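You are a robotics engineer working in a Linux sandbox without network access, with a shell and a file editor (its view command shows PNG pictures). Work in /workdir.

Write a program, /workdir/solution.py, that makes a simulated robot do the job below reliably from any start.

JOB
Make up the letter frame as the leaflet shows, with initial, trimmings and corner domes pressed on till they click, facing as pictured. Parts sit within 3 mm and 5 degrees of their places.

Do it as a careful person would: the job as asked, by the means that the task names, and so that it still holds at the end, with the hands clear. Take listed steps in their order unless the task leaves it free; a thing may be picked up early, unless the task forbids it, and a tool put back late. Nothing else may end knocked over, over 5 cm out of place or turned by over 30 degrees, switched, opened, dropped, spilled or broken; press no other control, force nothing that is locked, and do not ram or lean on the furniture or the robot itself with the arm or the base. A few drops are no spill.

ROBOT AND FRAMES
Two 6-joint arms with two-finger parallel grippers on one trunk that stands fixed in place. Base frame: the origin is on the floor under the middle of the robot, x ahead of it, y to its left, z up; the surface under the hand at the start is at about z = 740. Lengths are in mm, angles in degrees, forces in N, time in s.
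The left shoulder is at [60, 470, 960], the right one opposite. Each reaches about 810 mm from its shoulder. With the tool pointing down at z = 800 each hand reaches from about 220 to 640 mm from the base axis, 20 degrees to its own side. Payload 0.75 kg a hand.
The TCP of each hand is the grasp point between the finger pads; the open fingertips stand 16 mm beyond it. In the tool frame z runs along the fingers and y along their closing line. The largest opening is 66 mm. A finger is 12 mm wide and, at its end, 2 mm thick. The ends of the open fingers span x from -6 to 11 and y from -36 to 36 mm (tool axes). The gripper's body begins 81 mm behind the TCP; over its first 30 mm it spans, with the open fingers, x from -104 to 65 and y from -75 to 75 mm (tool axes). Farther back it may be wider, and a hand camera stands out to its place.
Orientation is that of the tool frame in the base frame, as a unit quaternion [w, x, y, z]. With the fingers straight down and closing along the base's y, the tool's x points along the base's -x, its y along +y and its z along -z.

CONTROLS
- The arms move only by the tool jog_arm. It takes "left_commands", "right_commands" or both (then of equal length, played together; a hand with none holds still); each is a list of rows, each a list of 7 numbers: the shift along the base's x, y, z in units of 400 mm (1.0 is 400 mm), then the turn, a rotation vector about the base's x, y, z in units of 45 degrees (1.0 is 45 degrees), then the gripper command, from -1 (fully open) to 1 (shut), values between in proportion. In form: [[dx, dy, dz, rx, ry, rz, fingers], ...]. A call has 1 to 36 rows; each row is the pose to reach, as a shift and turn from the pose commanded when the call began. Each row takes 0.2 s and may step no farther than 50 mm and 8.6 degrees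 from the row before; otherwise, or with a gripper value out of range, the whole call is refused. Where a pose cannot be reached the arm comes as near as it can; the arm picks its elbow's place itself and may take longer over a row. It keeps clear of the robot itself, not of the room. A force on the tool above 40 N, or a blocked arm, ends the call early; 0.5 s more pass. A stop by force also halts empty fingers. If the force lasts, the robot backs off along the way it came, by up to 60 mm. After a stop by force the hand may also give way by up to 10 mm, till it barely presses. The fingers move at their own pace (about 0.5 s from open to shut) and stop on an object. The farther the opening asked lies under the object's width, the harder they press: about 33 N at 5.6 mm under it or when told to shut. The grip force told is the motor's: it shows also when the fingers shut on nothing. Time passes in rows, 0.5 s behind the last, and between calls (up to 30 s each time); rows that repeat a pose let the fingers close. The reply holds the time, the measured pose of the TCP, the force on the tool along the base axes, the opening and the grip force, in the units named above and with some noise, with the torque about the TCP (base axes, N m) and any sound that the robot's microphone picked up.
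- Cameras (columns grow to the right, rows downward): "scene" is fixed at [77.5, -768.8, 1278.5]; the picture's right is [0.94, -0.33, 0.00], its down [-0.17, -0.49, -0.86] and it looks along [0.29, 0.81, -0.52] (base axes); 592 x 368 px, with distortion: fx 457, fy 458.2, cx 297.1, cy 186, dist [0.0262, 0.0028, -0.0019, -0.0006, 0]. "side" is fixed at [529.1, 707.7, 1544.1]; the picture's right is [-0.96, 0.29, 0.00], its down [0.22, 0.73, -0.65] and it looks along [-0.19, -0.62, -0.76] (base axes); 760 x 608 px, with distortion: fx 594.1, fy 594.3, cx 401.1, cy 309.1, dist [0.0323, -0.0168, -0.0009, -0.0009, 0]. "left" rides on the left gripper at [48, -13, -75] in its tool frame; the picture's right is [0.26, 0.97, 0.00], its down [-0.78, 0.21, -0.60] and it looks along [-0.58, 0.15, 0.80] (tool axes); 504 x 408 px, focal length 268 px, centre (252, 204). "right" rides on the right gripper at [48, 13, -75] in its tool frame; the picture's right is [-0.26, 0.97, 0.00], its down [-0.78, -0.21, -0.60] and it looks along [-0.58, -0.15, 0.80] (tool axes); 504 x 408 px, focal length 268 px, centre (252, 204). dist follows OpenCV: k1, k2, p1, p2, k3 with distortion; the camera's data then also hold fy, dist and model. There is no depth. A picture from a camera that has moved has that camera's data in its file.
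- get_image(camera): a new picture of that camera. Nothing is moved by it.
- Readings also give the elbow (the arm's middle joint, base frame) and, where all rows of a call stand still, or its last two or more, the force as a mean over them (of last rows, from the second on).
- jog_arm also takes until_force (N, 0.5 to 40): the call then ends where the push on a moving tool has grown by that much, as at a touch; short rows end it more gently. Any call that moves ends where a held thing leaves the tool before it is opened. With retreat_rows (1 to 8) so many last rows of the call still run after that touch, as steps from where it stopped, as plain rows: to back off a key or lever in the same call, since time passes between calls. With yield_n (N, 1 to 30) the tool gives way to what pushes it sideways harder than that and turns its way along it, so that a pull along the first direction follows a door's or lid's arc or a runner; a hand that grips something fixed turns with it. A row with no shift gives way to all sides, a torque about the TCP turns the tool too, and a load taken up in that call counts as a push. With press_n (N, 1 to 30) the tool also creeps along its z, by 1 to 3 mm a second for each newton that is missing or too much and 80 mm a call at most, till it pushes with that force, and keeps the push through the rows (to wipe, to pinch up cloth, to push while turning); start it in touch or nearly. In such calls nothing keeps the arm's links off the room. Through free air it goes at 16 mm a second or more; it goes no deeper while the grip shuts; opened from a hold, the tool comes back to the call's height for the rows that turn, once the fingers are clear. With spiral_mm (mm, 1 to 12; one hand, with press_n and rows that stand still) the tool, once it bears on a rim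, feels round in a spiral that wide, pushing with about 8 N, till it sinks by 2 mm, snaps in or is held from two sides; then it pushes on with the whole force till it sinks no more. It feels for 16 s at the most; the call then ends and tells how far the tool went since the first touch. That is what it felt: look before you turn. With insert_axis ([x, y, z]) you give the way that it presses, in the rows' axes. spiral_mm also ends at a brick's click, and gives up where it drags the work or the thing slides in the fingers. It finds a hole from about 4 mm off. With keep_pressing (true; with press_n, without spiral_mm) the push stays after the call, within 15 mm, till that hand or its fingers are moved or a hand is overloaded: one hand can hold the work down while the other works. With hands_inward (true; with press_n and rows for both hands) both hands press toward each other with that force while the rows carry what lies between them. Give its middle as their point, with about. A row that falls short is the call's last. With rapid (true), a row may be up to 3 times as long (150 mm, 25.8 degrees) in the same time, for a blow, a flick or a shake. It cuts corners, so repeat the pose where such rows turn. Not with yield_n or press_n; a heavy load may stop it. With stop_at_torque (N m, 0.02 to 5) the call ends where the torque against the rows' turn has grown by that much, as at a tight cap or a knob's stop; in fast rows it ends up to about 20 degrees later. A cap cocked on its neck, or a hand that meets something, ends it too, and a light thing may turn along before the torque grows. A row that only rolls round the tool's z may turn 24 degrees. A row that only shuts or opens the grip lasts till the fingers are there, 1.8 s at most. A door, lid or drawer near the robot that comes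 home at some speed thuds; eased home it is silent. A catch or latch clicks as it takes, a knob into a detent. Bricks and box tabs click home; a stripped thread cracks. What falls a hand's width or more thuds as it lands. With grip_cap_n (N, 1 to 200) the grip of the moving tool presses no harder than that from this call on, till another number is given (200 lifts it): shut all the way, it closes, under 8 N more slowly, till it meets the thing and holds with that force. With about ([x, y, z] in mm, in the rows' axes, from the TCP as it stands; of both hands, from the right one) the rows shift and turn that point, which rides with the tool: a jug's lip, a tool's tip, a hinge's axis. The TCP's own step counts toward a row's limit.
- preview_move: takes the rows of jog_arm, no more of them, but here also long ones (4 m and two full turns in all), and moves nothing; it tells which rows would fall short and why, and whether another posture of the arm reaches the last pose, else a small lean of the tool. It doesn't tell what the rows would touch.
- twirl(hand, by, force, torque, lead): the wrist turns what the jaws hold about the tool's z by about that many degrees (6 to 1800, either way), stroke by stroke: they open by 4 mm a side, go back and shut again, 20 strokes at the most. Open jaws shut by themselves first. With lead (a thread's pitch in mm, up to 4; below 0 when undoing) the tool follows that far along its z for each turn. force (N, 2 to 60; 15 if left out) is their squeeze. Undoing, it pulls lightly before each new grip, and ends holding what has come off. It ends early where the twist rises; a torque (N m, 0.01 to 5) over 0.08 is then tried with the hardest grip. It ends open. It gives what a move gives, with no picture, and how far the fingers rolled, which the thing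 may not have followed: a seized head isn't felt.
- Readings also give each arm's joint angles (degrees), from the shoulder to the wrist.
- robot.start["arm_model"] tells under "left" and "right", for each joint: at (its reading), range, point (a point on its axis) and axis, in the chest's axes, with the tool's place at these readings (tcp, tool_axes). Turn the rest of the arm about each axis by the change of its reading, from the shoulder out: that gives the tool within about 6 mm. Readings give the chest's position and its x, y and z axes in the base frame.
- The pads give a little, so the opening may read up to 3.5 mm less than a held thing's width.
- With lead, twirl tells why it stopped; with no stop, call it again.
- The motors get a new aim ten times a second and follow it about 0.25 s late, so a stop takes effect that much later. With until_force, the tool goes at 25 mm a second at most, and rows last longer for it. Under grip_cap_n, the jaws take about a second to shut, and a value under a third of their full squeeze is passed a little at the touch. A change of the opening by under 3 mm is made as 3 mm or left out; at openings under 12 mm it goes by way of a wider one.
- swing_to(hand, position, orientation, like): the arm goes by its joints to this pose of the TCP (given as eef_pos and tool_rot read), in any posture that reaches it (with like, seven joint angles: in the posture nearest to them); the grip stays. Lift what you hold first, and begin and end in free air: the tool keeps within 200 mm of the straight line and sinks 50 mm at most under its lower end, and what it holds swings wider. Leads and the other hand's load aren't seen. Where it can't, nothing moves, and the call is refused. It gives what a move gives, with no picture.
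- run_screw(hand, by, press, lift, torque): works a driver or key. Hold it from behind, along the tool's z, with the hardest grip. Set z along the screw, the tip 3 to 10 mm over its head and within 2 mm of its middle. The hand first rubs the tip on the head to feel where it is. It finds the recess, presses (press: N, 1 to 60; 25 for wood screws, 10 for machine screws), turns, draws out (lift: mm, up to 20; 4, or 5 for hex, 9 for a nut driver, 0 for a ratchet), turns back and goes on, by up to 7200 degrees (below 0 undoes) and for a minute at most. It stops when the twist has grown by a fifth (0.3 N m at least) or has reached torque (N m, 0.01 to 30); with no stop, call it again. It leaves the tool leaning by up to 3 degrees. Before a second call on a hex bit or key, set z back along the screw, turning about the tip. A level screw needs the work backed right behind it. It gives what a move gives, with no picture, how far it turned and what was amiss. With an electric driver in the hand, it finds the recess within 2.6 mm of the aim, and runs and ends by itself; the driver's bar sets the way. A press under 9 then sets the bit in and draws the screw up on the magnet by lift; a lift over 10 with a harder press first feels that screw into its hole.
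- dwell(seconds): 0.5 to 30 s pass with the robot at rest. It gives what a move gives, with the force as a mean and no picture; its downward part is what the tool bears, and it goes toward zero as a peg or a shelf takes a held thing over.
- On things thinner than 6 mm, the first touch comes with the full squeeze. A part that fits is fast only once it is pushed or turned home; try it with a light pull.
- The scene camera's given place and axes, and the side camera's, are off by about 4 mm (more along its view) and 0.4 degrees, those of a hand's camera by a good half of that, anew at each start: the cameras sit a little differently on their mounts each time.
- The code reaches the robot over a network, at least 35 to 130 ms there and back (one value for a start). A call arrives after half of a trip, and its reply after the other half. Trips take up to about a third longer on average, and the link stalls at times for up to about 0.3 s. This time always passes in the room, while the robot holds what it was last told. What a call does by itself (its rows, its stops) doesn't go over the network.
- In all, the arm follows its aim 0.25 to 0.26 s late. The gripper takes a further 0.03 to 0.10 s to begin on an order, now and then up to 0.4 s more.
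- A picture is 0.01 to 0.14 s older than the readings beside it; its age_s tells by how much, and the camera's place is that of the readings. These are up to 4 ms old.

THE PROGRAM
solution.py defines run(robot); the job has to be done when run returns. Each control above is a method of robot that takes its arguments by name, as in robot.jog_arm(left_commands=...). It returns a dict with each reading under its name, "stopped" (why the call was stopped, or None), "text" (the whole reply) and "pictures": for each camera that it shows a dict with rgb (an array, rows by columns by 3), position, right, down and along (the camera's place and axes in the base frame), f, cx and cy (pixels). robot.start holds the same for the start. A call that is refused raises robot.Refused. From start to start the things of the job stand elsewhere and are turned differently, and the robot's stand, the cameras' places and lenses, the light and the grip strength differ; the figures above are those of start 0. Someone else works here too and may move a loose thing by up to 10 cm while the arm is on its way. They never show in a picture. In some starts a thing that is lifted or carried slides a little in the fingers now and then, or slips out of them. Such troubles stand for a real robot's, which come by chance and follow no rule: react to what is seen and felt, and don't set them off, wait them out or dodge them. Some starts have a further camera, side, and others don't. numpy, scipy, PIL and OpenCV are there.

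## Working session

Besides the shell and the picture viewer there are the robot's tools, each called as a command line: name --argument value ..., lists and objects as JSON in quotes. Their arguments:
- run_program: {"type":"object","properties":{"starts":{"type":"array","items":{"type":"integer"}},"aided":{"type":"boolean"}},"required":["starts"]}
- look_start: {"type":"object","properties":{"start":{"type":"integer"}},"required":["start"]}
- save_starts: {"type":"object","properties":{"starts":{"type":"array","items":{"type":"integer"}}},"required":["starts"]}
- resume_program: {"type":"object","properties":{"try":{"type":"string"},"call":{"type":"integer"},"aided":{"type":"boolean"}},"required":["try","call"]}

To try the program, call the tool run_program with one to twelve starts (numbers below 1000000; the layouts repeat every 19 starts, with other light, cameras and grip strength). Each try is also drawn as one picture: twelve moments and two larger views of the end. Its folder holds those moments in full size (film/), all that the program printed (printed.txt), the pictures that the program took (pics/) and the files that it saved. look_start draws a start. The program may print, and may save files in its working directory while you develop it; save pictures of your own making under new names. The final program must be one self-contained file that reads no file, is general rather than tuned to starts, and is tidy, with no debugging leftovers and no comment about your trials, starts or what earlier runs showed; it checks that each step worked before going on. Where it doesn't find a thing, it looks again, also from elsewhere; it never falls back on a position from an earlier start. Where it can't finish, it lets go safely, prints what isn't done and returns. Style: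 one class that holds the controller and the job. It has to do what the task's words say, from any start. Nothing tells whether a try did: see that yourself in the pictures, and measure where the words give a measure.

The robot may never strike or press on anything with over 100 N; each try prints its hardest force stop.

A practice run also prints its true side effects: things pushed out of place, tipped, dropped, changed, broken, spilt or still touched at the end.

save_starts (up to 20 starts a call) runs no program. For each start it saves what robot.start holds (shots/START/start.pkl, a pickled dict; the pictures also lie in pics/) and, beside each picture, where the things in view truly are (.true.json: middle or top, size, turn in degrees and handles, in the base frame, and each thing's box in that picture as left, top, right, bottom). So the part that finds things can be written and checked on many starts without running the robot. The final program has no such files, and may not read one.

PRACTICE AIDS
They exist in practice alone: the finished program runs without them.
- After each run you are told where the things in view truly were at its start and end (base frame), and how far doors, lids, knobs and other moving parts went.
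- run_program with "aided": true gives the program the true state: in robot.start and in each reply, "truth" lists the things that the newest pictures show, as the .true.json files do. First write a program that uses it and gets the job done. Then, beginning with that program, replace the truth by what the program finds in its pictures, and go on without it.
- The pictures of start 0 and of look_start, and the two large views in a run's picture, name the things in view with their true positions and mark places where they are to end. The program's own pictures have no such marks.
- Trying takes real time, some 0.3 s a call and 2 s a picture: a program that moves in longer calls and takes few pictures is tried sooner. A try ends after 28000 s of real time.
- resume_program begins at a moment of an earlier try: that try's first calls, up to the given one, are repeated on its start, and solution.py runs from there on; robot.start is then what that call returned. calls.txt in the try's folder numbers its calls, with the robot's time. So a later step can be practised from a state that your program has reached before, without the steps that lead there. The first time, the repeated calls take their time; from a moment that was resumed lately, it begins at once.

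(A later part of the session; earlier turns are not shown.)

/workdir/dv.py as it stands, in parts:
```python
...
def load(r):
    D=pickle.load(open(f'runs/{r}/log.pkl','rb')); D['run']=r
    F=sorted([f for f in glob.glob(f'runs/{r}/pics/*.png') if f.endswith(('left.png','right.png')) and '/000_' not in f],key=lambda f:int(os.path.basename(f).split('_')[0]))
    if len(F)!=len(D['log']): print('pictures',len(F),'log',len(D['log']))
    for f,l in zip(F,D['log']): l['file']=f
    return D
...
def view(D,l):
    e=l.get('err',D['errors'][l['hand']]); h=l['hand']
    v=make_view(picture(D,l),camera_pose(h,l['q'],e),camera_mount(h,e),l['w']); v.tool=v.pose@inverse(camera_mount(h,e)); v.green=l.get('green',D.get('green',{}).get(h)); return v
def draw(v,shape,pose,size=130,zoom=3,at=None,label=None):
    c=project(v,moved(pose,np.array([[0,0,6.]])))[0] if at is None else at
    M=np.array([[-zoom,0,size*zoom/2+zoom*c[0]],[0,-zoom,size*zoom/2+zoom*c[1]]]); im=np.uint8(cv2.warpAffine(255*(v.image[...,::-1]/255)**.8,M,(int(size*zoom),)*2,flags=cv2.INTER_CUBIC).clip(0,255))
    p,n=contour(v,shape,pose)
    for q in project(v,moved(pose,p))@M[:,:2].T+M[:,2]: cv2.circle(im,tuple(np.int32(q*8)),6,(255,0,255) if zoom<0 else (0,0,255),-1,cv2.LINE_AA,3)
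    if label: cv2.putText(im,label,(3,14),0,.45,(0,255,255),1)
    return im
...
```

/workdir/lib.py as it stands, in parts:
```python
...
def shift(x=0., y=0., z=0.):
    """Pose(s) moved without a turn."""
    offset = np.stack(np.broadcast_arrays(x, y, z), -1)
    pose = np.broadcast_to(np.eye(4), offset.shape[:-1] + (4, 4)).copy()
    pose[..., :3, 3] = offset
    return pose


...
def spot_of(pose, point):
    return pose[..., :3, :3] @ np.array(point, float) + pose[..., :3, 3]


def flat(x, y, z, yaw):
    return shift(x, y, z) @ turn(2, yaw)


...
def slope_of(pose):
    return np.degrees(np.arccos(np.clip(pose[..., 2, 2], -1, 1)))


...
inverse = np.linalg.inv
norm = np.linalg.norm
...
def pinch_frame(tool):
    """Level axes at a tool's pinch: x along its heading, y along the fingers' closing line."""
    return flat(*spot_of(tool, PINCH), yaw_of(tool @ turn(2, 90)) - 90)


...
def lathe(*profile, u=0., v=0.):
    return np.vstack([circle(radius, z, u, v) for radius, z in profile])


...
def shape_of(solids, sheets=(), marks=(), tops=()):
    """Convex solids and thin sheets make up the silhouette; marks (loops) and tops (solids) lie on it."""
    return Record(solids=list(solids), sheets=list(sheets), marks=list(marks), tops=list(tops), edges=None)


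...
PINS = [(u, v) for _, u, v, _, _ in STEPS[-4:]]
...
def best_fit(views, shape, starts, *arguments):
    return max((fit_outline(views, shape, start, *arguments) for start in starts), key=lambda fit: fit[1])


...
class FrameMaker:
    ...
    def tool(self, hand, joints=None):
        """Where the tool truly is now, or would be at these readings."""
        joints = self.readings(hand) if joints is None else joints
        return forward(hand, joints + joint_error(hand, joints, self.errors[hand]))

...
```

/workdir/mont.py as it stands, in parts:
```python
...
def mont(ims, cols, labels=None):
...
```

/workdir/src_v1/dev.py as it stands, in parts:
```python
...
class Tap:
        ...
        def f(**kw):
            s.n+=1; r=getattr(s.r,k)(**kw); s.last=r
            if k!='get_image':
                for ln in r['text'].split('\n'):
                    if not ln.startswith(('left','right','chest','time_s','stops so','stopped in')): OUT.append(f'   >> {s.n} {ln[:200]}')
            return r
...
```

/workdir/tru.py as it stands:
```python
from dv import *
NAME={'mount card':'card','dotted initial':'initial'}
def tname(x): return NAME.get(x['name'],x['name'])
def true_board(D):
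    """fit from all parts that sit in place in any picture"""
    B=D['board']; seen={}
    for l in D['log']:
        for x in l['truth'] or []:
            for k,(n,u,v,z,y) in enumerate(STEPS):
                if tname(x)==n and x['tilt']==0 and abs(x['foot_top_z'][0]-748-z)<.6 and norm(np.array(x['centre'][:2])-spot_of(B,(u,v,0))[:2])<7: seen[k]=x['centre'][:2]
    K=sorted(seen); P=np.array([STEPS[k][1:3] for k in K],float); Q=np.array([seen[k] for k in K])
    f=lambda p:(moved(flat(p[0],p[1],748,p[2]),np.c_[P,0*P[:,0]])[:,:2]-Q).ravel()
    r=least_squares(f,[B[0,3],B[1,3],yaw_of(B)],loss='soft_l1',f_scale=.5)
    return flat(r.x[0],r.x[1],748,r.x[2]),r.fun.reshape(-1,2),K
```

```bash
cd /workdir && cat > t2.py <<'E'
from tru import *
ims=[]
PIN=shape_of([lathe((2.5,0),(2.5,4.5),(2.2,5.7),(1.3,6.6),(.3,7))])
for r in ['021_start35','021_start33','021_start38','020_start33','020_start38']:
    D=load(r); B,_,_=true_board(D); last=None
    for l in D['log']:
        if l['tag']=='check_hold' and l['name']=='corner dome':
            v=view(D,l); p=(v.tool@l['held'][1])[:3,3]; q=spot_of(inverse(l['board']),p)
            d=norm(np.array(PINS)-q[:2],axis=1)
            if d.min()>12 or q[2]<35: continue
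            goal=l['board']@flat(*PINS[d.argmin()],12,0)
            pose,sc=best_fit([v],PIN,shift([0,2.5,-2.5,0,0],[0,0,0,2.5,-2.5])@goal,[3,3,.01,.01,.01,.01],None,(3,2,1.3,.9,.7))
            F=pinch_frame(v.tool); T=[x for x in l['truth'] or [] if 'dome' in x['name'] and x['centre'][2]>790]
            tru=np.array(T[0]['centre'])-[0,0,6.5] if T else p*np.nan
            err=(p-goal[:3,3])-(tru-spot_of(B,(*PINS[d.argmin()],12)))
            print(r,l['n'],l['hand'],PINS[d.argmin()],'tilt',round(180-slope_of(v.tool)),'score',round(sc,2),'seen',(F[:3,:3].T@(pose-goal)[:3,3])[:2],'true corr',F[:3,:3].T@err)
            ims.append(draw(v,PIN,pose,60,3))
cv2.imwrite('t.png',mont(ims,8))
E
python3 t2.py
```

```text
021_start35 1738 left (-104, 79) tilt 31 score 0.61 seen [-0.4  -0.19] true corr [ 0.89  0.08 -0.8 ]
021_start33 1479 left (-104, 79) tilt 26 score 0.5 seen [0.8  0.05] true corr [ 0.26 -0.02  0.88]
021_start33 1547 right (104, 79) tilt 30 score 0.68 seen [ 1.11 -0.85] true corr [0.41 0.23 0.51]
021_start33 1684 right (104, 79) tilt 31 score 0.31 seen [3.26 0.83] true corr [ 1.63 -0.23 -1.03]
021_start33 1762 right (104, 79) tilt 31 score 0.29 seen [2.14 1.2 ] true corr [ 2.    0.45 -1.19]
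021_start38 1324 left (-104, 79) tilt 29 score 0.66 seen [0.79 0.39] true corr [-0.32  0.82 -0.22]
021_start38 1391 right (104, 79) tilt 21 score 0.71 seen [ 1.23 -0.42] true corr [1.83 0.2  0.36]
021_start38 1466 right (-104, -79) tilt 41 score 0.67 seen [ 1.79 -0.64] true corr [-0.23 -0.07  0.38]
```

View /workdir/t.png

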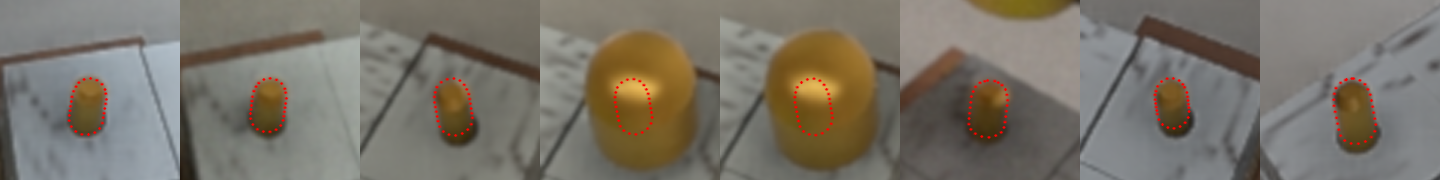

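```bash
cd /workdir && cat > t3.py <<'E'
from tru import *
from scipy.optimize import minimize
C=[]
for r in ['021_start35','021_start33','021_start38','020_start33','020_start38']:
    D=load(r)
    for l in D['log']:
        if l['tag']=='check_hold' and l['name']=='corner dome' and not (r=='021_start33' and l['n']>1600):
            v=view(D,l); p=(v.tool@l['held'][1])[:3,3]; q=spot_of(inverse(l['board']),p)
            d=norm(np.array(PINS)-q[:2],axis=1)
            if d.min()>12 or q[2]<35: continue
            C.append((v,l['board']@flat(*PINS[d.argmin()],12,0)))
print(len(C))
def shp(a): R,r,h,rt,H=a; return shape_of([lathe((R,0),(R,.05)),lathe((r,0),(r,h),(rt,H))])
def fits(a): return [best_fit([v],shp(a),shift([0,2.5,-2.5,0,0],[0,0,0,2.5,-2.5])@g,[3,3,.01,.01,.01,.01],None,(3,2,1.3,.9,.7)) for v,g in C]
for a in [(2.5,2.5,5.5,1.3,7),(3,2.5,5.5,1.3,7),(3,2.2,5.5,1.3,7),(2.8,2.2,5.5,1.3,7),(2.8,2.2,5.8,1.3,7),(2.8,2.3,5,1.3,7),(2.8,2.3,5.5,1.5,7),(2.8,2.3,6,1.5,7.5),(2.8,2.1,5.5,1.3,7)]:
    F=fits(a); print(a,np.mean([f[1] for f in F]).round(3),np.array([f[1] for f in F]))
a=(2.8,2.3,5.5,1.3,7); F=fits(a)
cv2.imwrite('t.png',mont([draw(v,shp(a),f[0],36,7) for (v,g),f in zip(C,F)][:12],6))
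E
python3 t3.py
```

```text
6
(2.5, 2.5, 5.5, 1.3, 7) 0.6 [0.61 0.59 0.6  0.57 0.65 0.56]
(3, 2.5, 5.5, 1.3, 7) 0.685 [0.76 0.7  0.63 0.65 0.67 0.7 ]
(3, 2.2, 5.5, 1.3, 7) 0.605 [0.64 0.58 0.56 0.66 0.6  0.59]
(2.8, 2.2, 5.5, 1.3, 7) 0.511 [0.54 0.44 0.58 0.54 0.53 0.43]
(2.8, 2.2, 5.8, 1.3, 7) 0.515 [0.59 0.4  0.53 0.56 0.54 0.47]
(2.8, 2.3, 5, 1.3, 7) 0.526 [0.51 0.43 0.57 0.55 0.6  0.49]
(2.8, 2.3, 5.5, 1.5, 7) 0.539 [0.6  0.41 0.55 0.62 0.5  0.54]
(2.8, 2.3, 6, 1.5, 7.5) 0.603 [0.68 0.52 0.52 0.71 0.54 0.65]
(2.8, 2.1, 5.5, 1.3, 7) 0.462 [0.49 0.39 0.49 0.51 0.53 0.37]
```

View /workdir/t.png

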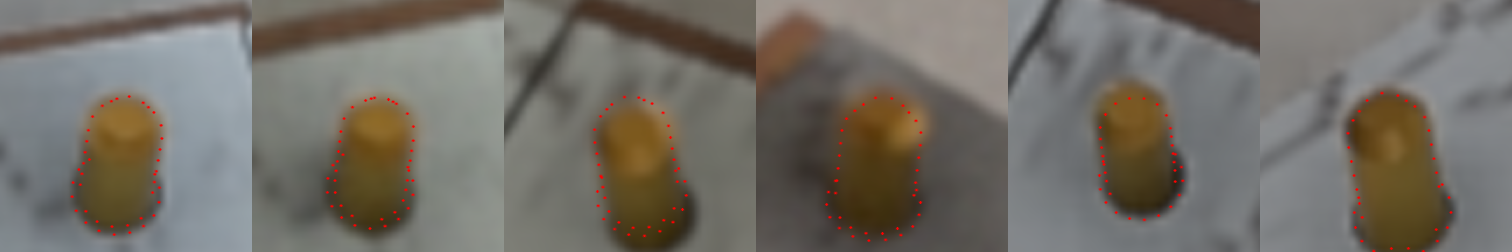

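```bash
cd /workdir && ls && wc src/*.py && cat mk.sh && cat src/a_head.py src/b_kit.py
```

```text
ba.pkl
ba.py
base.py
beads.pkl
boards.pkl
cal0.pkl
dry.py
dv.py
e1.py
e2.py
e3.py
e4.py
e5.py
e6.py
fly.pkl
geo.py
inst.py
kin.py
lib.py
mk.sh
mont.py
p1.txt
p2.txt
pics
plans.py
recal.py
runs
sheet.py
shots
shp.py
shp0.pkl
shp1.pkl
shp2.pkl
shp2.py
shp3.pkl
solution.py
src
src_v1
start0
t.png
t1.py
t10.py
t11.py
t12.py
t13.py
t14.py
t15.py
t16.py
t17.py
t18.py
t19.py
t2.py
t20.py
t21.py
t22.py
t23.py
t24.py
t25.py
t26.py
t27.py
t3.py
t30.py
t31.py
t32.py
t33.py
t34.py
t35.py
t36.py
t37.py
t38.py
t39.py
t4.py
t40.py
t41.py
t42.py
t43.py
t44.py
t45.py
t46.py
t47.py
t5.py
t6.py
t7.py
t8.py
t9.py
tr.py
tru.py
v
why.py
   198   1198   8292 src/a_head.py
   197   1677  11994 src/b_kit.py
   338   2367  18250 src/c_vision.py
   320   1865  17207 src/d_motion.py
    57    200   3481 src/dev.py
    29     97   2012 src/e10.py
     4      9    101 src/e11.py
     5     11    200 src/e12.py
    23     92   1623 src/e13.py
    39    180   2991 src/e14.py
    34     93   2005 src/e7.py
     8     22    548 src/e8.py
    17     48   1341 src/e9.py
   392   2533  22376 src/e_job.py
    95    313   6479 src/x0.py
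    55    216   3913 src/x1.py
     4      3     49 src/z_run.py
  1815  10924 102862 total
#!/bin/bash
# mk.sh [experiment]: builds solution.py
cd /workdir/src
if [ -z "$1" ]; then cat a_head.py b_kit.py c_vision.py d_motion.py e_job.py z_run.py > ../solution.py
else cat a_head.py b_kit.py c_vision.py d_motion.py $(ls e_job.py 2>/dev/null) dev.py $1 > ../solution.py; fi
cat a_head.py b_kit.py c_vision.py d_motion.py $(ls e_job.py 2>/dev/null) > ../lib.py
"""Makes up the rose letter frame with two soft arms and their hand cameras.

The arms are first calibrated on the pegs of the board. Each part is then found by its colour,
measured by fitting its outline, gripped, measured again in the fingers, set on its peg and
pressed home. Lengths are in mm, angles in degrees, forces in N; poses are 4 x 4 matrices.
"""
from itertools import product
from types import SimpleNamespace as Record

import cv2
import numpy as np
from scipy.optimize import least_squares
from scipy.spatial import ConvexHull
from scipy.spatial.transform import Rotation


# ---------------------------------------------------------------- geometry

def turn(axis, degrees):
    """Pose(s) turned about the x, y or z axis (0, 1, 2)."""
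    angle = np.radians(degrees)
    pose = np.broadcast_to(np.eye(4), np.shape(angle) + (4, 4)).copy()
    i, j = (axis + 1) % 3, (axis + 2) % 3
    pose[..., i, i] = pose[..., j, j] = np.cos(angle)
    pose[..., j, i], pose[..., i, j] = np.sin(angle), -np.sin(angle)
    return pose


def shift(x=0., y=0., z=0.):
    """Pose(s) moved without a turn."""
    offset = np.stack(np.broadcast_arrays(x, y, z), -1)
    pose = np.broadcast_to(np.eye(4), offset.shape[:-1] + (4, 4)).copy()
    pose[..., :3, 3] = offset
    return pose


def screw(step):
    """Pose from a shift and a rotation vector, six numbers in all."""
    pose = shift(*step[:3])
    pose[:3, :3] = cv2.Rodrigues(np.radians(np.array(step[3:], float)))[0]
    return pose


def rotation_between(start, end):
    """Rotation vector, in the outer axes, that turns one pose into the other."""
    matrix = end[..., :3, :3] @ np.swapaxes(start[..., :3, :3], -1, -2)
    return Rotation.from_matrix(matrix).as_rotvec(degrees=True)


def moved(pose, points):
    return points @ np.swapaxes(pose[..., :3, :3], -1, -2) + pose[..., None, :3, 3]


def spot_of(pose, point):
    return pose[..., :3, :3] @ np.array(point, float) + pose[..., :3, 3]


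def flat(x, y, z, yaw):
    return shift(x, y, z) @ turn(2, yaw)


def yaw_of(pose):
    return np.degrees(np.arctan2(pose[..., 1, 0], pose[..., 0, 0]))


def slope_of(pose):
    return np.degrees(np.arccos(np.clip(pose[..., 2, 2], -1, 1)))


def wrapped(degrees, period=360):
    return (degrees + period / 2) % period - period / 2


inverse = np.linalg.inv
norm = np.linalg.norm


# ---------------------------------------------------------------- the robot

HANDS = ('left', 'right')
SIDE = {'left': 1, 'right': -1}
SHOULDER = {'left': np.array([60., 470, 960]), 'right': np.array([60., -470, 960])}
JOINT_SIGNS = {'left': np.array([-1, 1, 1, -1, 1, -1]), 'right': np.ones(6)}
ELBOW_OFFSET, LINK, WRIST_TO_TCP = 59.55, 300., 199.7
STIFFNESS = np.array([6e3, 6e3, 7e3, 2e3, 2e3, 2e3])    # N mm for each degree of lag
FULL_OPENING = 66.
TOUCH_GIVE = .2    # how far the fingertips seem to sink into what they touch
PINCH = np.array([4., 0., 12.])    # the spot between the pads that holds a part, in tool axes
OPEN_TIPS = np.array([[3.3, 33, 16.5], [3.3, -33, 16.5]])
CAMERA_MOUNT = {hand: shift(48, -13 * SIDE[hand], -75) @ turn(2, 90 - 15 * SIDE[hand])
                @ turn(0, -36.47) for hand in HANDS}
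# Spread of an arm's unknowns: each joint's offset, sag and run-out; the camera's shift and turn.
ERROR_SPREAD = np.repeat([3., 3., .6, 2.2, 5., .3], [6, 6, 12, 2, 1, 3])


def joint_frames(hand, joints):
    """Frames of the six joints and, last, of the tool."""
    waist = shift(*SHOULDER[hand]) @ turn(2, joints[..., 0])
    upper = waist @ turn(1, joints[..., 1])
    fore = upper @ shift(ELBOW_OFFSET, 0, LINK) @ turn(1, joints[..., 2])
    roll = fore @ shift(z=LINK) @ turn(2, joints[..., 3])
    wrist = roll @ turn(1, joints[..., 4])
    spin = wrist @ turn(2, joints[..., 5])
    return waist, upper, fore, roll, wrist, spin, spin @ shift(z=WRIST_TO_TCP)


def forward(hand, joints):
    return joint_frames(hand, joints)[-1]


def jacobian(hand, joints, point=(0, 0, 0)):
    """Shift (per radian) and turn of a tool point with each joint."""
    *frames, tool = joint_frames(hand, joints)
    tip = spot_of(tool, point)
    axes = [frame[..., :3, axis] for frame, axis in zip(frames, (2, 1, 1, 2, 1, 2))]
    return np.stack([np.concatenate([np.cross(axis, tip - frame[..., :3, 3]), axis], -1)
                     for frame, axis in zip(frames, axes)], -1)


def arm_joints(hand, wrist):
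    """Waist, shoulder and elbow for a place of the wrist; a stretched arm if out of reach."""
    x, y, z = np.moveaxis(wrist - SHOULDER[hand], -1, 0)
    upper, radius = np.hypot(LINK, ELBOW_OFFSET), np.hypot(x, y)
    span = np.clip(np.hypot(radius, z), 10, upper + LINK - 1e-3)
    line = np.arctan2(radius, z)
    shoulder = line - np.arccos((upper ** 2 + span ** 2 - LINK ** 2) / (2 * upper * span))
    shoulder = shoulder - np.arctan2(ELBOW_OFFSET, LINK)
    forearm = line + np.arccos((LINK ** 2 + span ** 2 - upper ** 2) / (2 * LINK * span))
    return np.degrees(np.stack([np.arctan2(y, x), shoulder, forearm - shoulder], -1))


def backward(hand, pose):
    arm = arm_joints(hand, pose[..., :3, 3] - WRIST_TO_TCP * pose[..., :3, 2])
    rest = turn(1, -arm[..., 1] - arm[..., 2]) @ turn(2, -arm[..., 0]) @ pose
    wrist = [np.arctan2(rest[..., 1, 2], rest[..., 0, 2]), np.radians(slope_of(rest)),
             np.arctan2(rest[..., 2, 1], -rest[..., 2, 0])]
    return np.concatenate([arm, np.degrees(np.stack(wrist, -1))], -1)


def joint_error(hand, joints, errors):
    """How far the joints truly lie from their readings."""
    offset, sag, sine, cosine = errors[:24].reshape(4, 6)
    load, angles = jacobian(hand, joints)[..., 2, :] / 1000, np.radians(joints)
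    return offset + sag * load + sine * np.sin(angles) + cosine * np.cos(angles)


def camera_mount(hand, errors):
    return CAMERA_MOUNT[hand] @ screw(errors[24:])


def camera_pose(hand, joints, errors):
    return forward(hand, joints + joint_error(hand, joints, errors)) @ camera_mount(hand, errors)


def play_of_joints(hand, joints):
    """Middle and half width of the band in which friction holds a joint off its command."""
    friction = np.zeros_like(joints) + [.17, .3, .3, .22, .22, .22]
    friction[..., 1] += .0016 * abs(jacobian(hand, joints)[..., 2, 1])
    return friction * [0, -1, 0, 0, 0, 0] - [0, .45, .25, .03, .17, .03], friction


def strain(joints):
    """Cost of a posture; over 100 it is past a joint's limit or has a straight wrist."""
    value = np.concatenate([joints[..., [1]], -joints[..., [2, 4]], abs(joints[..., 3:])], -1)
    easy, limit = np.array([[54, -40, -36, 110, 105, 140], [68.5, -17, -14, 155, 121, 167]])
    share = np.maximum(value - easy, 0) / (limit - easy)
    return (2 * share ** 2 + 6 * share ** 12 * (share <= 1) + 100 * share * (share > 1)).sum(-1)


def pointing(heading, tilt):
    """Tool pose about the pinch: fingers tilted from straight down toward a heading."""
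    return turn(2, heading) @ turn(1, 180 - np.asarray(tilt, float)) @ shift(*-PINCH)


def pinch_frame(tool):
    """Level axes at a tool's pinch: x along its heading, y along the fingers' closing line."""
    return flat(*spot_of(tool, PINCH), yaw_of(tool @ turn(2, 90)) - 90)


def tip_drop(tilt):
    """How far the lowest corner of the fingertips lies under the pinch."""
    return 4.5 * np.cos(np.radians(tilt)) + np.sin(np.radians(tilt)) * np.where(tilt > 0, 4.2, -5.6)


def finger_points(opening, side):
    """Points on one finger, from its tip up to its carriage, in tool axes."""
    depths = np.array([0, 4, 9, 15, 22, 30, 42, 57.])
    blade = [(8.2 + .255 * d - across * (9.8 + .385 * d), opening / 2 + out * (1.5 + .3 * d), 16.5 - d)
             for d, across, out in product(depths, (0, .5, 1), (0, 1))]
    carriage = list(product((-10, 31.5), opening / 2 + np.array([0, 15, 30]), (-42, -62)))
    return np.array(blade + carriage) * [1, side, 1]


def hand_points(hand, opening):
    """Points on the fingers, the gripper's body, the block on its back and the camera."""
    body = [*product((-34, 34), (-75, -38, 0, 38, 75), (-81, -111)), *product((-104, -70), (-32, 32), (-95, -140))]
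    camera = [(x, y - 13 * SIDE[hand], z) for x, z in ((55, -69), (65, -83), (41, -80)) for y in (-11, 0, 11)]
    return np.vstack([finger_points(opening, 1), finger_points(opening, -1), body, camera])


# ---------------------------------------------------------------- the kit
# Board axes: u to the right and v away from the robot, from the middle of its top face.
# A part's axes are those of the board once it faces as pictured, from the middle of its underside.

def circle(radius, z, u=0., v=0., count=24):
    angles = np.arange(count) * 2 * np.pi / count
    return np.c_[u + radius * np.cos(angles), v + radius * np.sin(angles), z + 0 * angles]


def lathe(*profile, u=0., v=0.):
    return np.vstack([circle(radius, z, u, v) for radius, z in profile])


def ball(radius, z, v=0.):
    return lathe(*[(radius * np.cos(a), z + radius * np.sin(a)) for a in np.radians(range(-60, 90, 20))], v=v)


def level_loop(corners, z):
    return np.c_[np.array(corners, float), np.full(len(corners), z)]


def prism(corners, low, high):
    return np.vstack([level_loop(corners, low), level_loop(corners, high)])


def oblong(left, right, half_width):
    return [(left, -half_width), (right, -half_width), (right, half_width), (left, half_width)]


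def shape_of(solids, sheets=(), marks=(), tops=()):
    """Convex solids and thin sheets make up the silhouette; marks (loops) and tops (solids) lie on it."""
    return Record(solids=list(solids), sheets=list(sheets), marks=list(marks), tops=list(tops), edges=None)


def rose_shape(radii, heights, bud):
    rim = circle(np.array(radii), np.array(heights), count=len(radii))
    return shape_of([lathe((7.5, 0), (7.5, 8)), lathe(*bud, u=-.5)], [rim])


def moulding_shape(length, lap):
    """A strip with a hole in each half-lapped end; lap gives the heights of those ends."""
    end = length / 2
    steps = np.linspace(22 - end, end - 22, 5)
    body = [prism(oblong(left, right, 11), 0, 12) for left, right in zip(steps, steps[1:])]
    laps = [prism(oblong(side * end, side * (end - 22), 11), *lap) for side in (1, -1)]
    top = end if lap[1] == 12 else end - 22
    holes = [circle(2.8, lap[1], side * (end - 11)) for side in (1, -1)]
    return shape_of(body + laps, marks=[level_loop(oblong(-top, top, 11), 12)] + holes)


LARGE_ROSE = rose_shape(
    [16.6, 15.8, 15.5, 16.3, 16.4, 16.3, 16.6, 16.6, 15, 12.8, 14.6, 15.2, 15.8, 16.1, 16.3, 16.1, 15.3, 13.8, 13.6, 15,
     16.5, 17.6, 18.4, 19, 18.7, 18, 16.1, 15.4, 15.7, 15.7, 15.5, 15.2, 15.1, 14.3, 14, 16.1, 17.2, 17.9, 17.9, 17.3],
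    [13.4, 13.1, 11.8, 10.8, 10.9, 12.5, 14.4, 14.9, 13.9, 12.6, 12.4, 13.3, 13.8, 13.5, 12.9, 12.7, 12.5, 11.9, 11.3, 11.4,
     11.5, 11.7, 12.5, 13.1, 13, 12.9, 12.4, 11.9, 12.8, 14.2, 15.1, 15.2, 15.2, 14.5, 12.3, 11.1, 12.6, 14.2, 14.4, 13.7],
    [(12, 17.3), (5, 21)])
MEDIUM_ROSE = rose_shape(
    [14.4, 15.7, 16.4, 16.4, 16, 15.6, 14.7, 14.8, 16, 16.2, 15.7, 14.7, 13.9, 13.3, 12.2, 12.9, 14.3, 15.3, 16.2, 17,
     17.1, 16.3, 14.9, 12.8, 13.4, 15.4, 16.9, 17.1, 16.6, 16.3, 16.1, 14.7, 13.9, 15.2, 16, 16.3, 16.4, 16.2, 15.2, 13.9],
    [11.1, 11.7, 12.5, 12.9, 12.9, 13, 12.5, 11.1, 11.1, 11.7, 11.9, 11.9, 11.9, 12.1, 11.8, 10.7, 10.6, 11.5, 12.5, 13.3,
     13.8, 13.8, 13.4, 12.6, 11.6, 11.4, 12.1, 12.9, 13.6, 14, 13.9, 13, 11.7, 11.9, 12.5, 12.6, 12.5, 12.3, 12, 11.6],
    [(9.3, 18), (3, 19.5)])
SMALL_ROSE = rose_shape(
    [12.2, 10.9, 12.4, 13.5, 13.9, 13.7, 13.5, 13.4, 13, 11.9, 10.5, 11.7, 13.2, 14.1, 14.3, 14, 13.4, 12.7, 11.9, 12.2,
     13.2, 13.7, 13.9, 13.8, 13.3, 12.4, 13.6, 14.1, 13.8, 13.9, 14.1, 14, 13.7, 12.3, 11.9, 12.9, 13.2, 13.3, 13.3, 13],
    [12.2, 11.8, 11.3, 11.3, 11.3, 11.6, 12.4, 13, 12.7, 11.7, 10.9, 11.1, 12, 12.9, 13.3, 13.6, 13.6, 13.6, 13.2, 12.4,
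     12, 12.2, 12.5, 12.6, 12.4, 12, 11.5, 11.6, 11.6, 11.3, 11.4, 12, 12.4, 11.9, 11, 10.9, 11, 11.2, 11.6, 12],
    [(10, 15.5), (6, 18.5)])
LEAF = np.array([(2, 5.1, 9.4), (5.6, 12.3, 10.3), (10.2, 15.3, 11.1), (16.7, 16.6, 11.9), (21.9, 17.1, 12.5),
                 (19.5, 10.3, 11.6), (16.5, 5.5, 11.4), (19.9, 4.5, 13.2)])
SPRIG = shape_of([lathe((7.4, 0), (7.4, 9)), ball(5.7, 12.2)],
                 [np.vstack([LEAF, (27.4, 0, 14.7), LEAF[::-1] * [1, -1, 1]])], tops=[ball(5.7, 12.2)])
WING, *PEARLS = [np.c_[loop, 9.8 + .32 * np.array(loop)[:, 0]] for loop in [
    [(3, 5.3), (5.3, 10.1), (9.7, 12.8), (13.7, 14.3), (17.3, 14.2), (19.3, 12.2), (19.3, 9.4), (17.6, 5.8), (13.7, 2.8),
     (8.4, -.4), (11.6, -3.8), (14.1, -7.4), (13.9, -10.6), (11.5, -12.2), (8, -11.4), (4.3, -9), (3.1, -6.1)],
    *[circle(1.1, 0, u, v)[:, :2] for u, v in ((12.4, 11.1), (15.8, 11.6), (16.3, 8), (10.9, -9))]]]
BUTTERFLY = shape_of([lathe((7.3, 0), (7.3, 9)), np.vstack([ball(2.3, 11.1, 12.5), ball(1.5, 11.1, -10.1)])],
                     [WING, WING * [-1, 1, 1]], [loop * [side, 1, 1] for loop in [WING] + PEARLS for side in (1, -1)])
BEAD_TOP = 11.8
BEAD = shape_of([lathe((8.7, 0), (8.8, 10.3), (7.6, BEAD_TOP))])
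DOME = shape_of([lathe((8, 0), (8, 8), (7, 10.5), (4.1, 12.2), (1, 13))])
CARD = shape_of([prism(oblong(-29, 29, 42), 0, 4)], marks=[circle(2.4, 4, -15, v) for v in (22, -22)])
K_ARM = np.array([(-7.4, 0), (-1.6, 0), (23.7, 34), (5, 34), (-7.4, 17)])
INITIAL = shape_of([prism(part, 0, 12) for part in (oblong(-23.7, -7.4, 34), K_ARM, K_ARM * [1, -1])])
LETTER_PRINTS = """
|                     |                     |    .....            |
|    .+++             |                     |    .###+.    .++.   |
|    .##+             |                     |     +##+      ++.   |
|    .##+             |     ......+++.      |     .##+      +.    |
|    .##+             |    ...    .+#++     |      ###.    .+     |
|    .##+             |    ..      +###.    |      +##+    +.     |
|    .##+             |            .###.    |      +##+   .+      |
|    .##+             |            .###.    |      .###.  +.      |
|    .##+     .+..    |            .###.    |      .###. .+       |
|    .##+     .+.     |            .###.    |       +##+ ..       |
|    .##+     ..      |      ......+###.    |       .###++        |
|    .##+    ..       |    .+++.   .###.    |       .+###.        |
|    .##+   ..        |   .##+.    .###.    |        +##+         |
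|    .##+  .++        |   +##+     .###.    |        .##.         |
|    .##+..+##.       |  .###+     .###+    |         #+          |
|    .###+..##+.      |  .###+     .###+    |         +.          |
|    .##+.  .##+      |  .###+     .###+    |        ..           |
|    .+#+    +##.     |   +###.    .###+    |        +.           |
|    .##+    .##+     |   .+##+.....+##+.   |  .    ..            |
|    .##+     +##+    |    ..++..   .....   |  +.  ..             |
|    .+#+.    +##+.   |                     |  .+++.              |
|     ....    .....   |                     |                     |
|                     |                     |                     |"""    # in cells of 0.5 mm
LETTERS = {letter: np.float32([[' .+#'.index(cell) for cell in row.split('|')[column]]
                               for row in LETTER_PRINTS.splitlines()[1:]]) for column, letter in enumerate('kay', 1)}


def kind_of(name, shape, tint, leeway, grips, **traits):
    """A sort of part. A grip is a spot (u, v), its width, its headings, its tilts and a toll.

    The tint is its colour against the board's green, within a leeway. It looks the same after a
    turn by its period, is gripped with the fingertips so far over its underside (clearance), with
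    at most this squeeze, and is pressed at its crown. The pegs that take it stand so high.
    """
    corners = np.vstack(shape.solids + shape.sheets)
    usual = dict(period=360, clearance=2., squeeze=22, clicks=True, peg=7, letter=None, leans=[0],
                 crown=(0, 0, corners[:, 2].max()), size=2 * norm(corners[:, :2], axis=1).max())
    return Record(name=name, shape=shape, corners=corners, tint=np.array(tint), leeway=np.array(leeway),
                  grips=grips, **{**usual, **traits})


ALL_ROUND, TILTS = range(0, 360, 10), range(-25, 61, 5)


def round_kind(name, shape, width, tint, leeway, **traits):
    return kind_of(name, shape, tint, leeway, [((0, 0), width, ALL_ROUND, TILTS, 0)], **traits)


def moulding_kind(name, length, lap):
    grips = [((u, 0), 22, (0, 180), TILTS, 0) for u in np.linspace(-.3, .3, 7) * length]
    return kind_of(name, moulding_shape(length, lap), (.115, .57, .03), (.035, .045, .4), grips,
                   period=180, clicks=False, peg=19 - lap[0], leans=range(-24, 25, 4))


KINDS = {kind.name: kind for kind in [
    kind_of('card', CARD, (.615, -.335, -.15), (.08, .15, .35),
            [((0, v), 58, (90, 270), TILTS, 0) for v in range(-30, 31, 15)],
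            clearance=-1., squeeze=12, clicks=False, peg=11),
    kind_of('initial', INITIAL, (.53, .215, -.54), (.12, .1, .35),
            [((-10.5, 0), 26, (90, 270), TILTS, 0)], crown=(-15, 0, 12)),
    moulding_kind('long moulding', 230, (0, 6)),
    moulding_kind('short moulding', 180, (6, 12)),
    kind_of('butterfly', BUTTERFLY, (.71, -.39, -.5), (.1, .25, .35),
            [((0, 1.5), 26, (0, 180), TILTS, 0), ((0, 1.5), 38.5, (90, 270), TILTS, 2)], crown=(0, 0, 13)),
    kind_of('leaf sprig', SPRIG, (-.075, -.105, -.31), (.05, .08, .3),
            [((-2, 0), 14, [0], range(15, 61, 5), 0), ((-2.9, -.8), 14, [15], range(30, 61, 5), 4),
             ((-2.9, .8), 14, [-15], range(30, 61, 5), 4)]),
    round_kind('small rose', SMALL_ROSE, 22, (-.28, .445, -.67), (.15, .08, .5)),
    round_kind('medium rose', MEDIUM_ROSE, 24.5, (.6, .575, -.6), (.17, .08, .5)),
    round_kind('large rose', LARGE_ROSE, 27, (.28, .24, -.25), (.07, .12, .4)),
    round_kind('blue bead', BEAD, 17, (-.085, .735, -.08), (.08, .08, .35), letter='y'),
    round_kind('white bead', BEAD, 17, (.2, .475, .22), (.06, .08, .25), letter='a'),
    round_kind('yellow bead', BEAD, 17, (.39, -.4, .1), (.1, .3, .25), letter='k'),
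    round_kind('corner dome', DOME, 15.5, (.43, -.33, -.3), (.12, .3, .5), period=0)]}

# The leaflet's steps: each part's place (u, v, height, turn) on the board.
STEPS = [('card', 0, 18, 0, 0), ('initial', 0, 18, 4, 0),
         ('yellow bead', -30, -47, 0, 0), ('white bead', 0, -47, 0, 0), ('blue bead', 30, -47, 0, 0),
         ('large rose', 67, 43, 0, 0), ('small rose', 50, 8, 0, 0), ('medium rose', 74, -19, 0, 0),
         ('small rose', -52, -4, 0, 0), ('large rose', -67, -43, 0, 0),
         ('butterfly', -62, 40, 0, 0), ('leaf sprig', 59, -50, 0, 0),
         ('long moulding', 0, 79, 0, 0), ('long moulding', 0, -79, 0, 0),
         ('short moulding', -104, 0, 0, 90), ('short moulding', 104, 0, 0, 90),
         *[('corner dome', u, v, 12, 0) for v in (79, -79) for u in (-104, 104)]]
TABLE_TOP, TRAY_FLOOR, BOARD_TOP, RISER_TOP = 740., 744., 748., 750.
BOARD_SIZE = (230, 180)
PEGS = np.array([(u, v, 4) for _, u, v, _, _ in STEPS[2:12]] + [(-15, 40, 5.9), (-15, -4, 5.9)])    # their middles
PINS = [(u, v) for _, u, v, _, _ in STEPS[-4:]]
TRAY = kind_of('tray', shape_of([prism(oblong(-115, 115, 125), 0, 0)]), (.245, .585, -.76), (.05, .06, .35), [],
               period=180)
TRAY_RIM = shape_of([prism(oblong(-126, 126, 136), 0, 9)])
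RISER = shape_of([prism(oblong(-20, 20, 32), -10, -2)])
BOARD = shape_of([prism(oblong(-115, 115, 90), -8, 0)])
HOLDERS = shape_of([prism(np.sign(pin) * np.array(oblong(88, 134, 23)) + [0, 1.08 * pin[1]], -8, -1) for pin in PINS])
BACKGROUNDS = np.array([(0, 0, 0), (.165, .505, -.15), TRAY.tint])    # tints of board, table and tray
CARRY_HEIGHT = 44    # over the board; clears everything that lies on the table
MAP_CORNER, MAP_SIZE = np.array([150., -700.]), np.array([640, 1400])


def peg_shape(u, v, height, radius=2.):
    return shape_of([lathe((radius, 0), (radius, height - radius), (.3 * radius, height), u=u, v=v)])


def joined(shapes, poses):
    return shape_of(*[[moved(pose, piece) for shape, pose in zip(shapes, poses) for piece in getattr(shape, sort)]
                      for sort in ('solids', 'sheets', 'marks', 'tops')])


# Offsets, along and across the hand's heading, at which a hole is felt for.
SEARCH = [(0, 0), (1.7, 0), (-1.7, 0), (.5, 1.7), (.5, -1.7), (3.4, 0), (-3.4, 0)]
```

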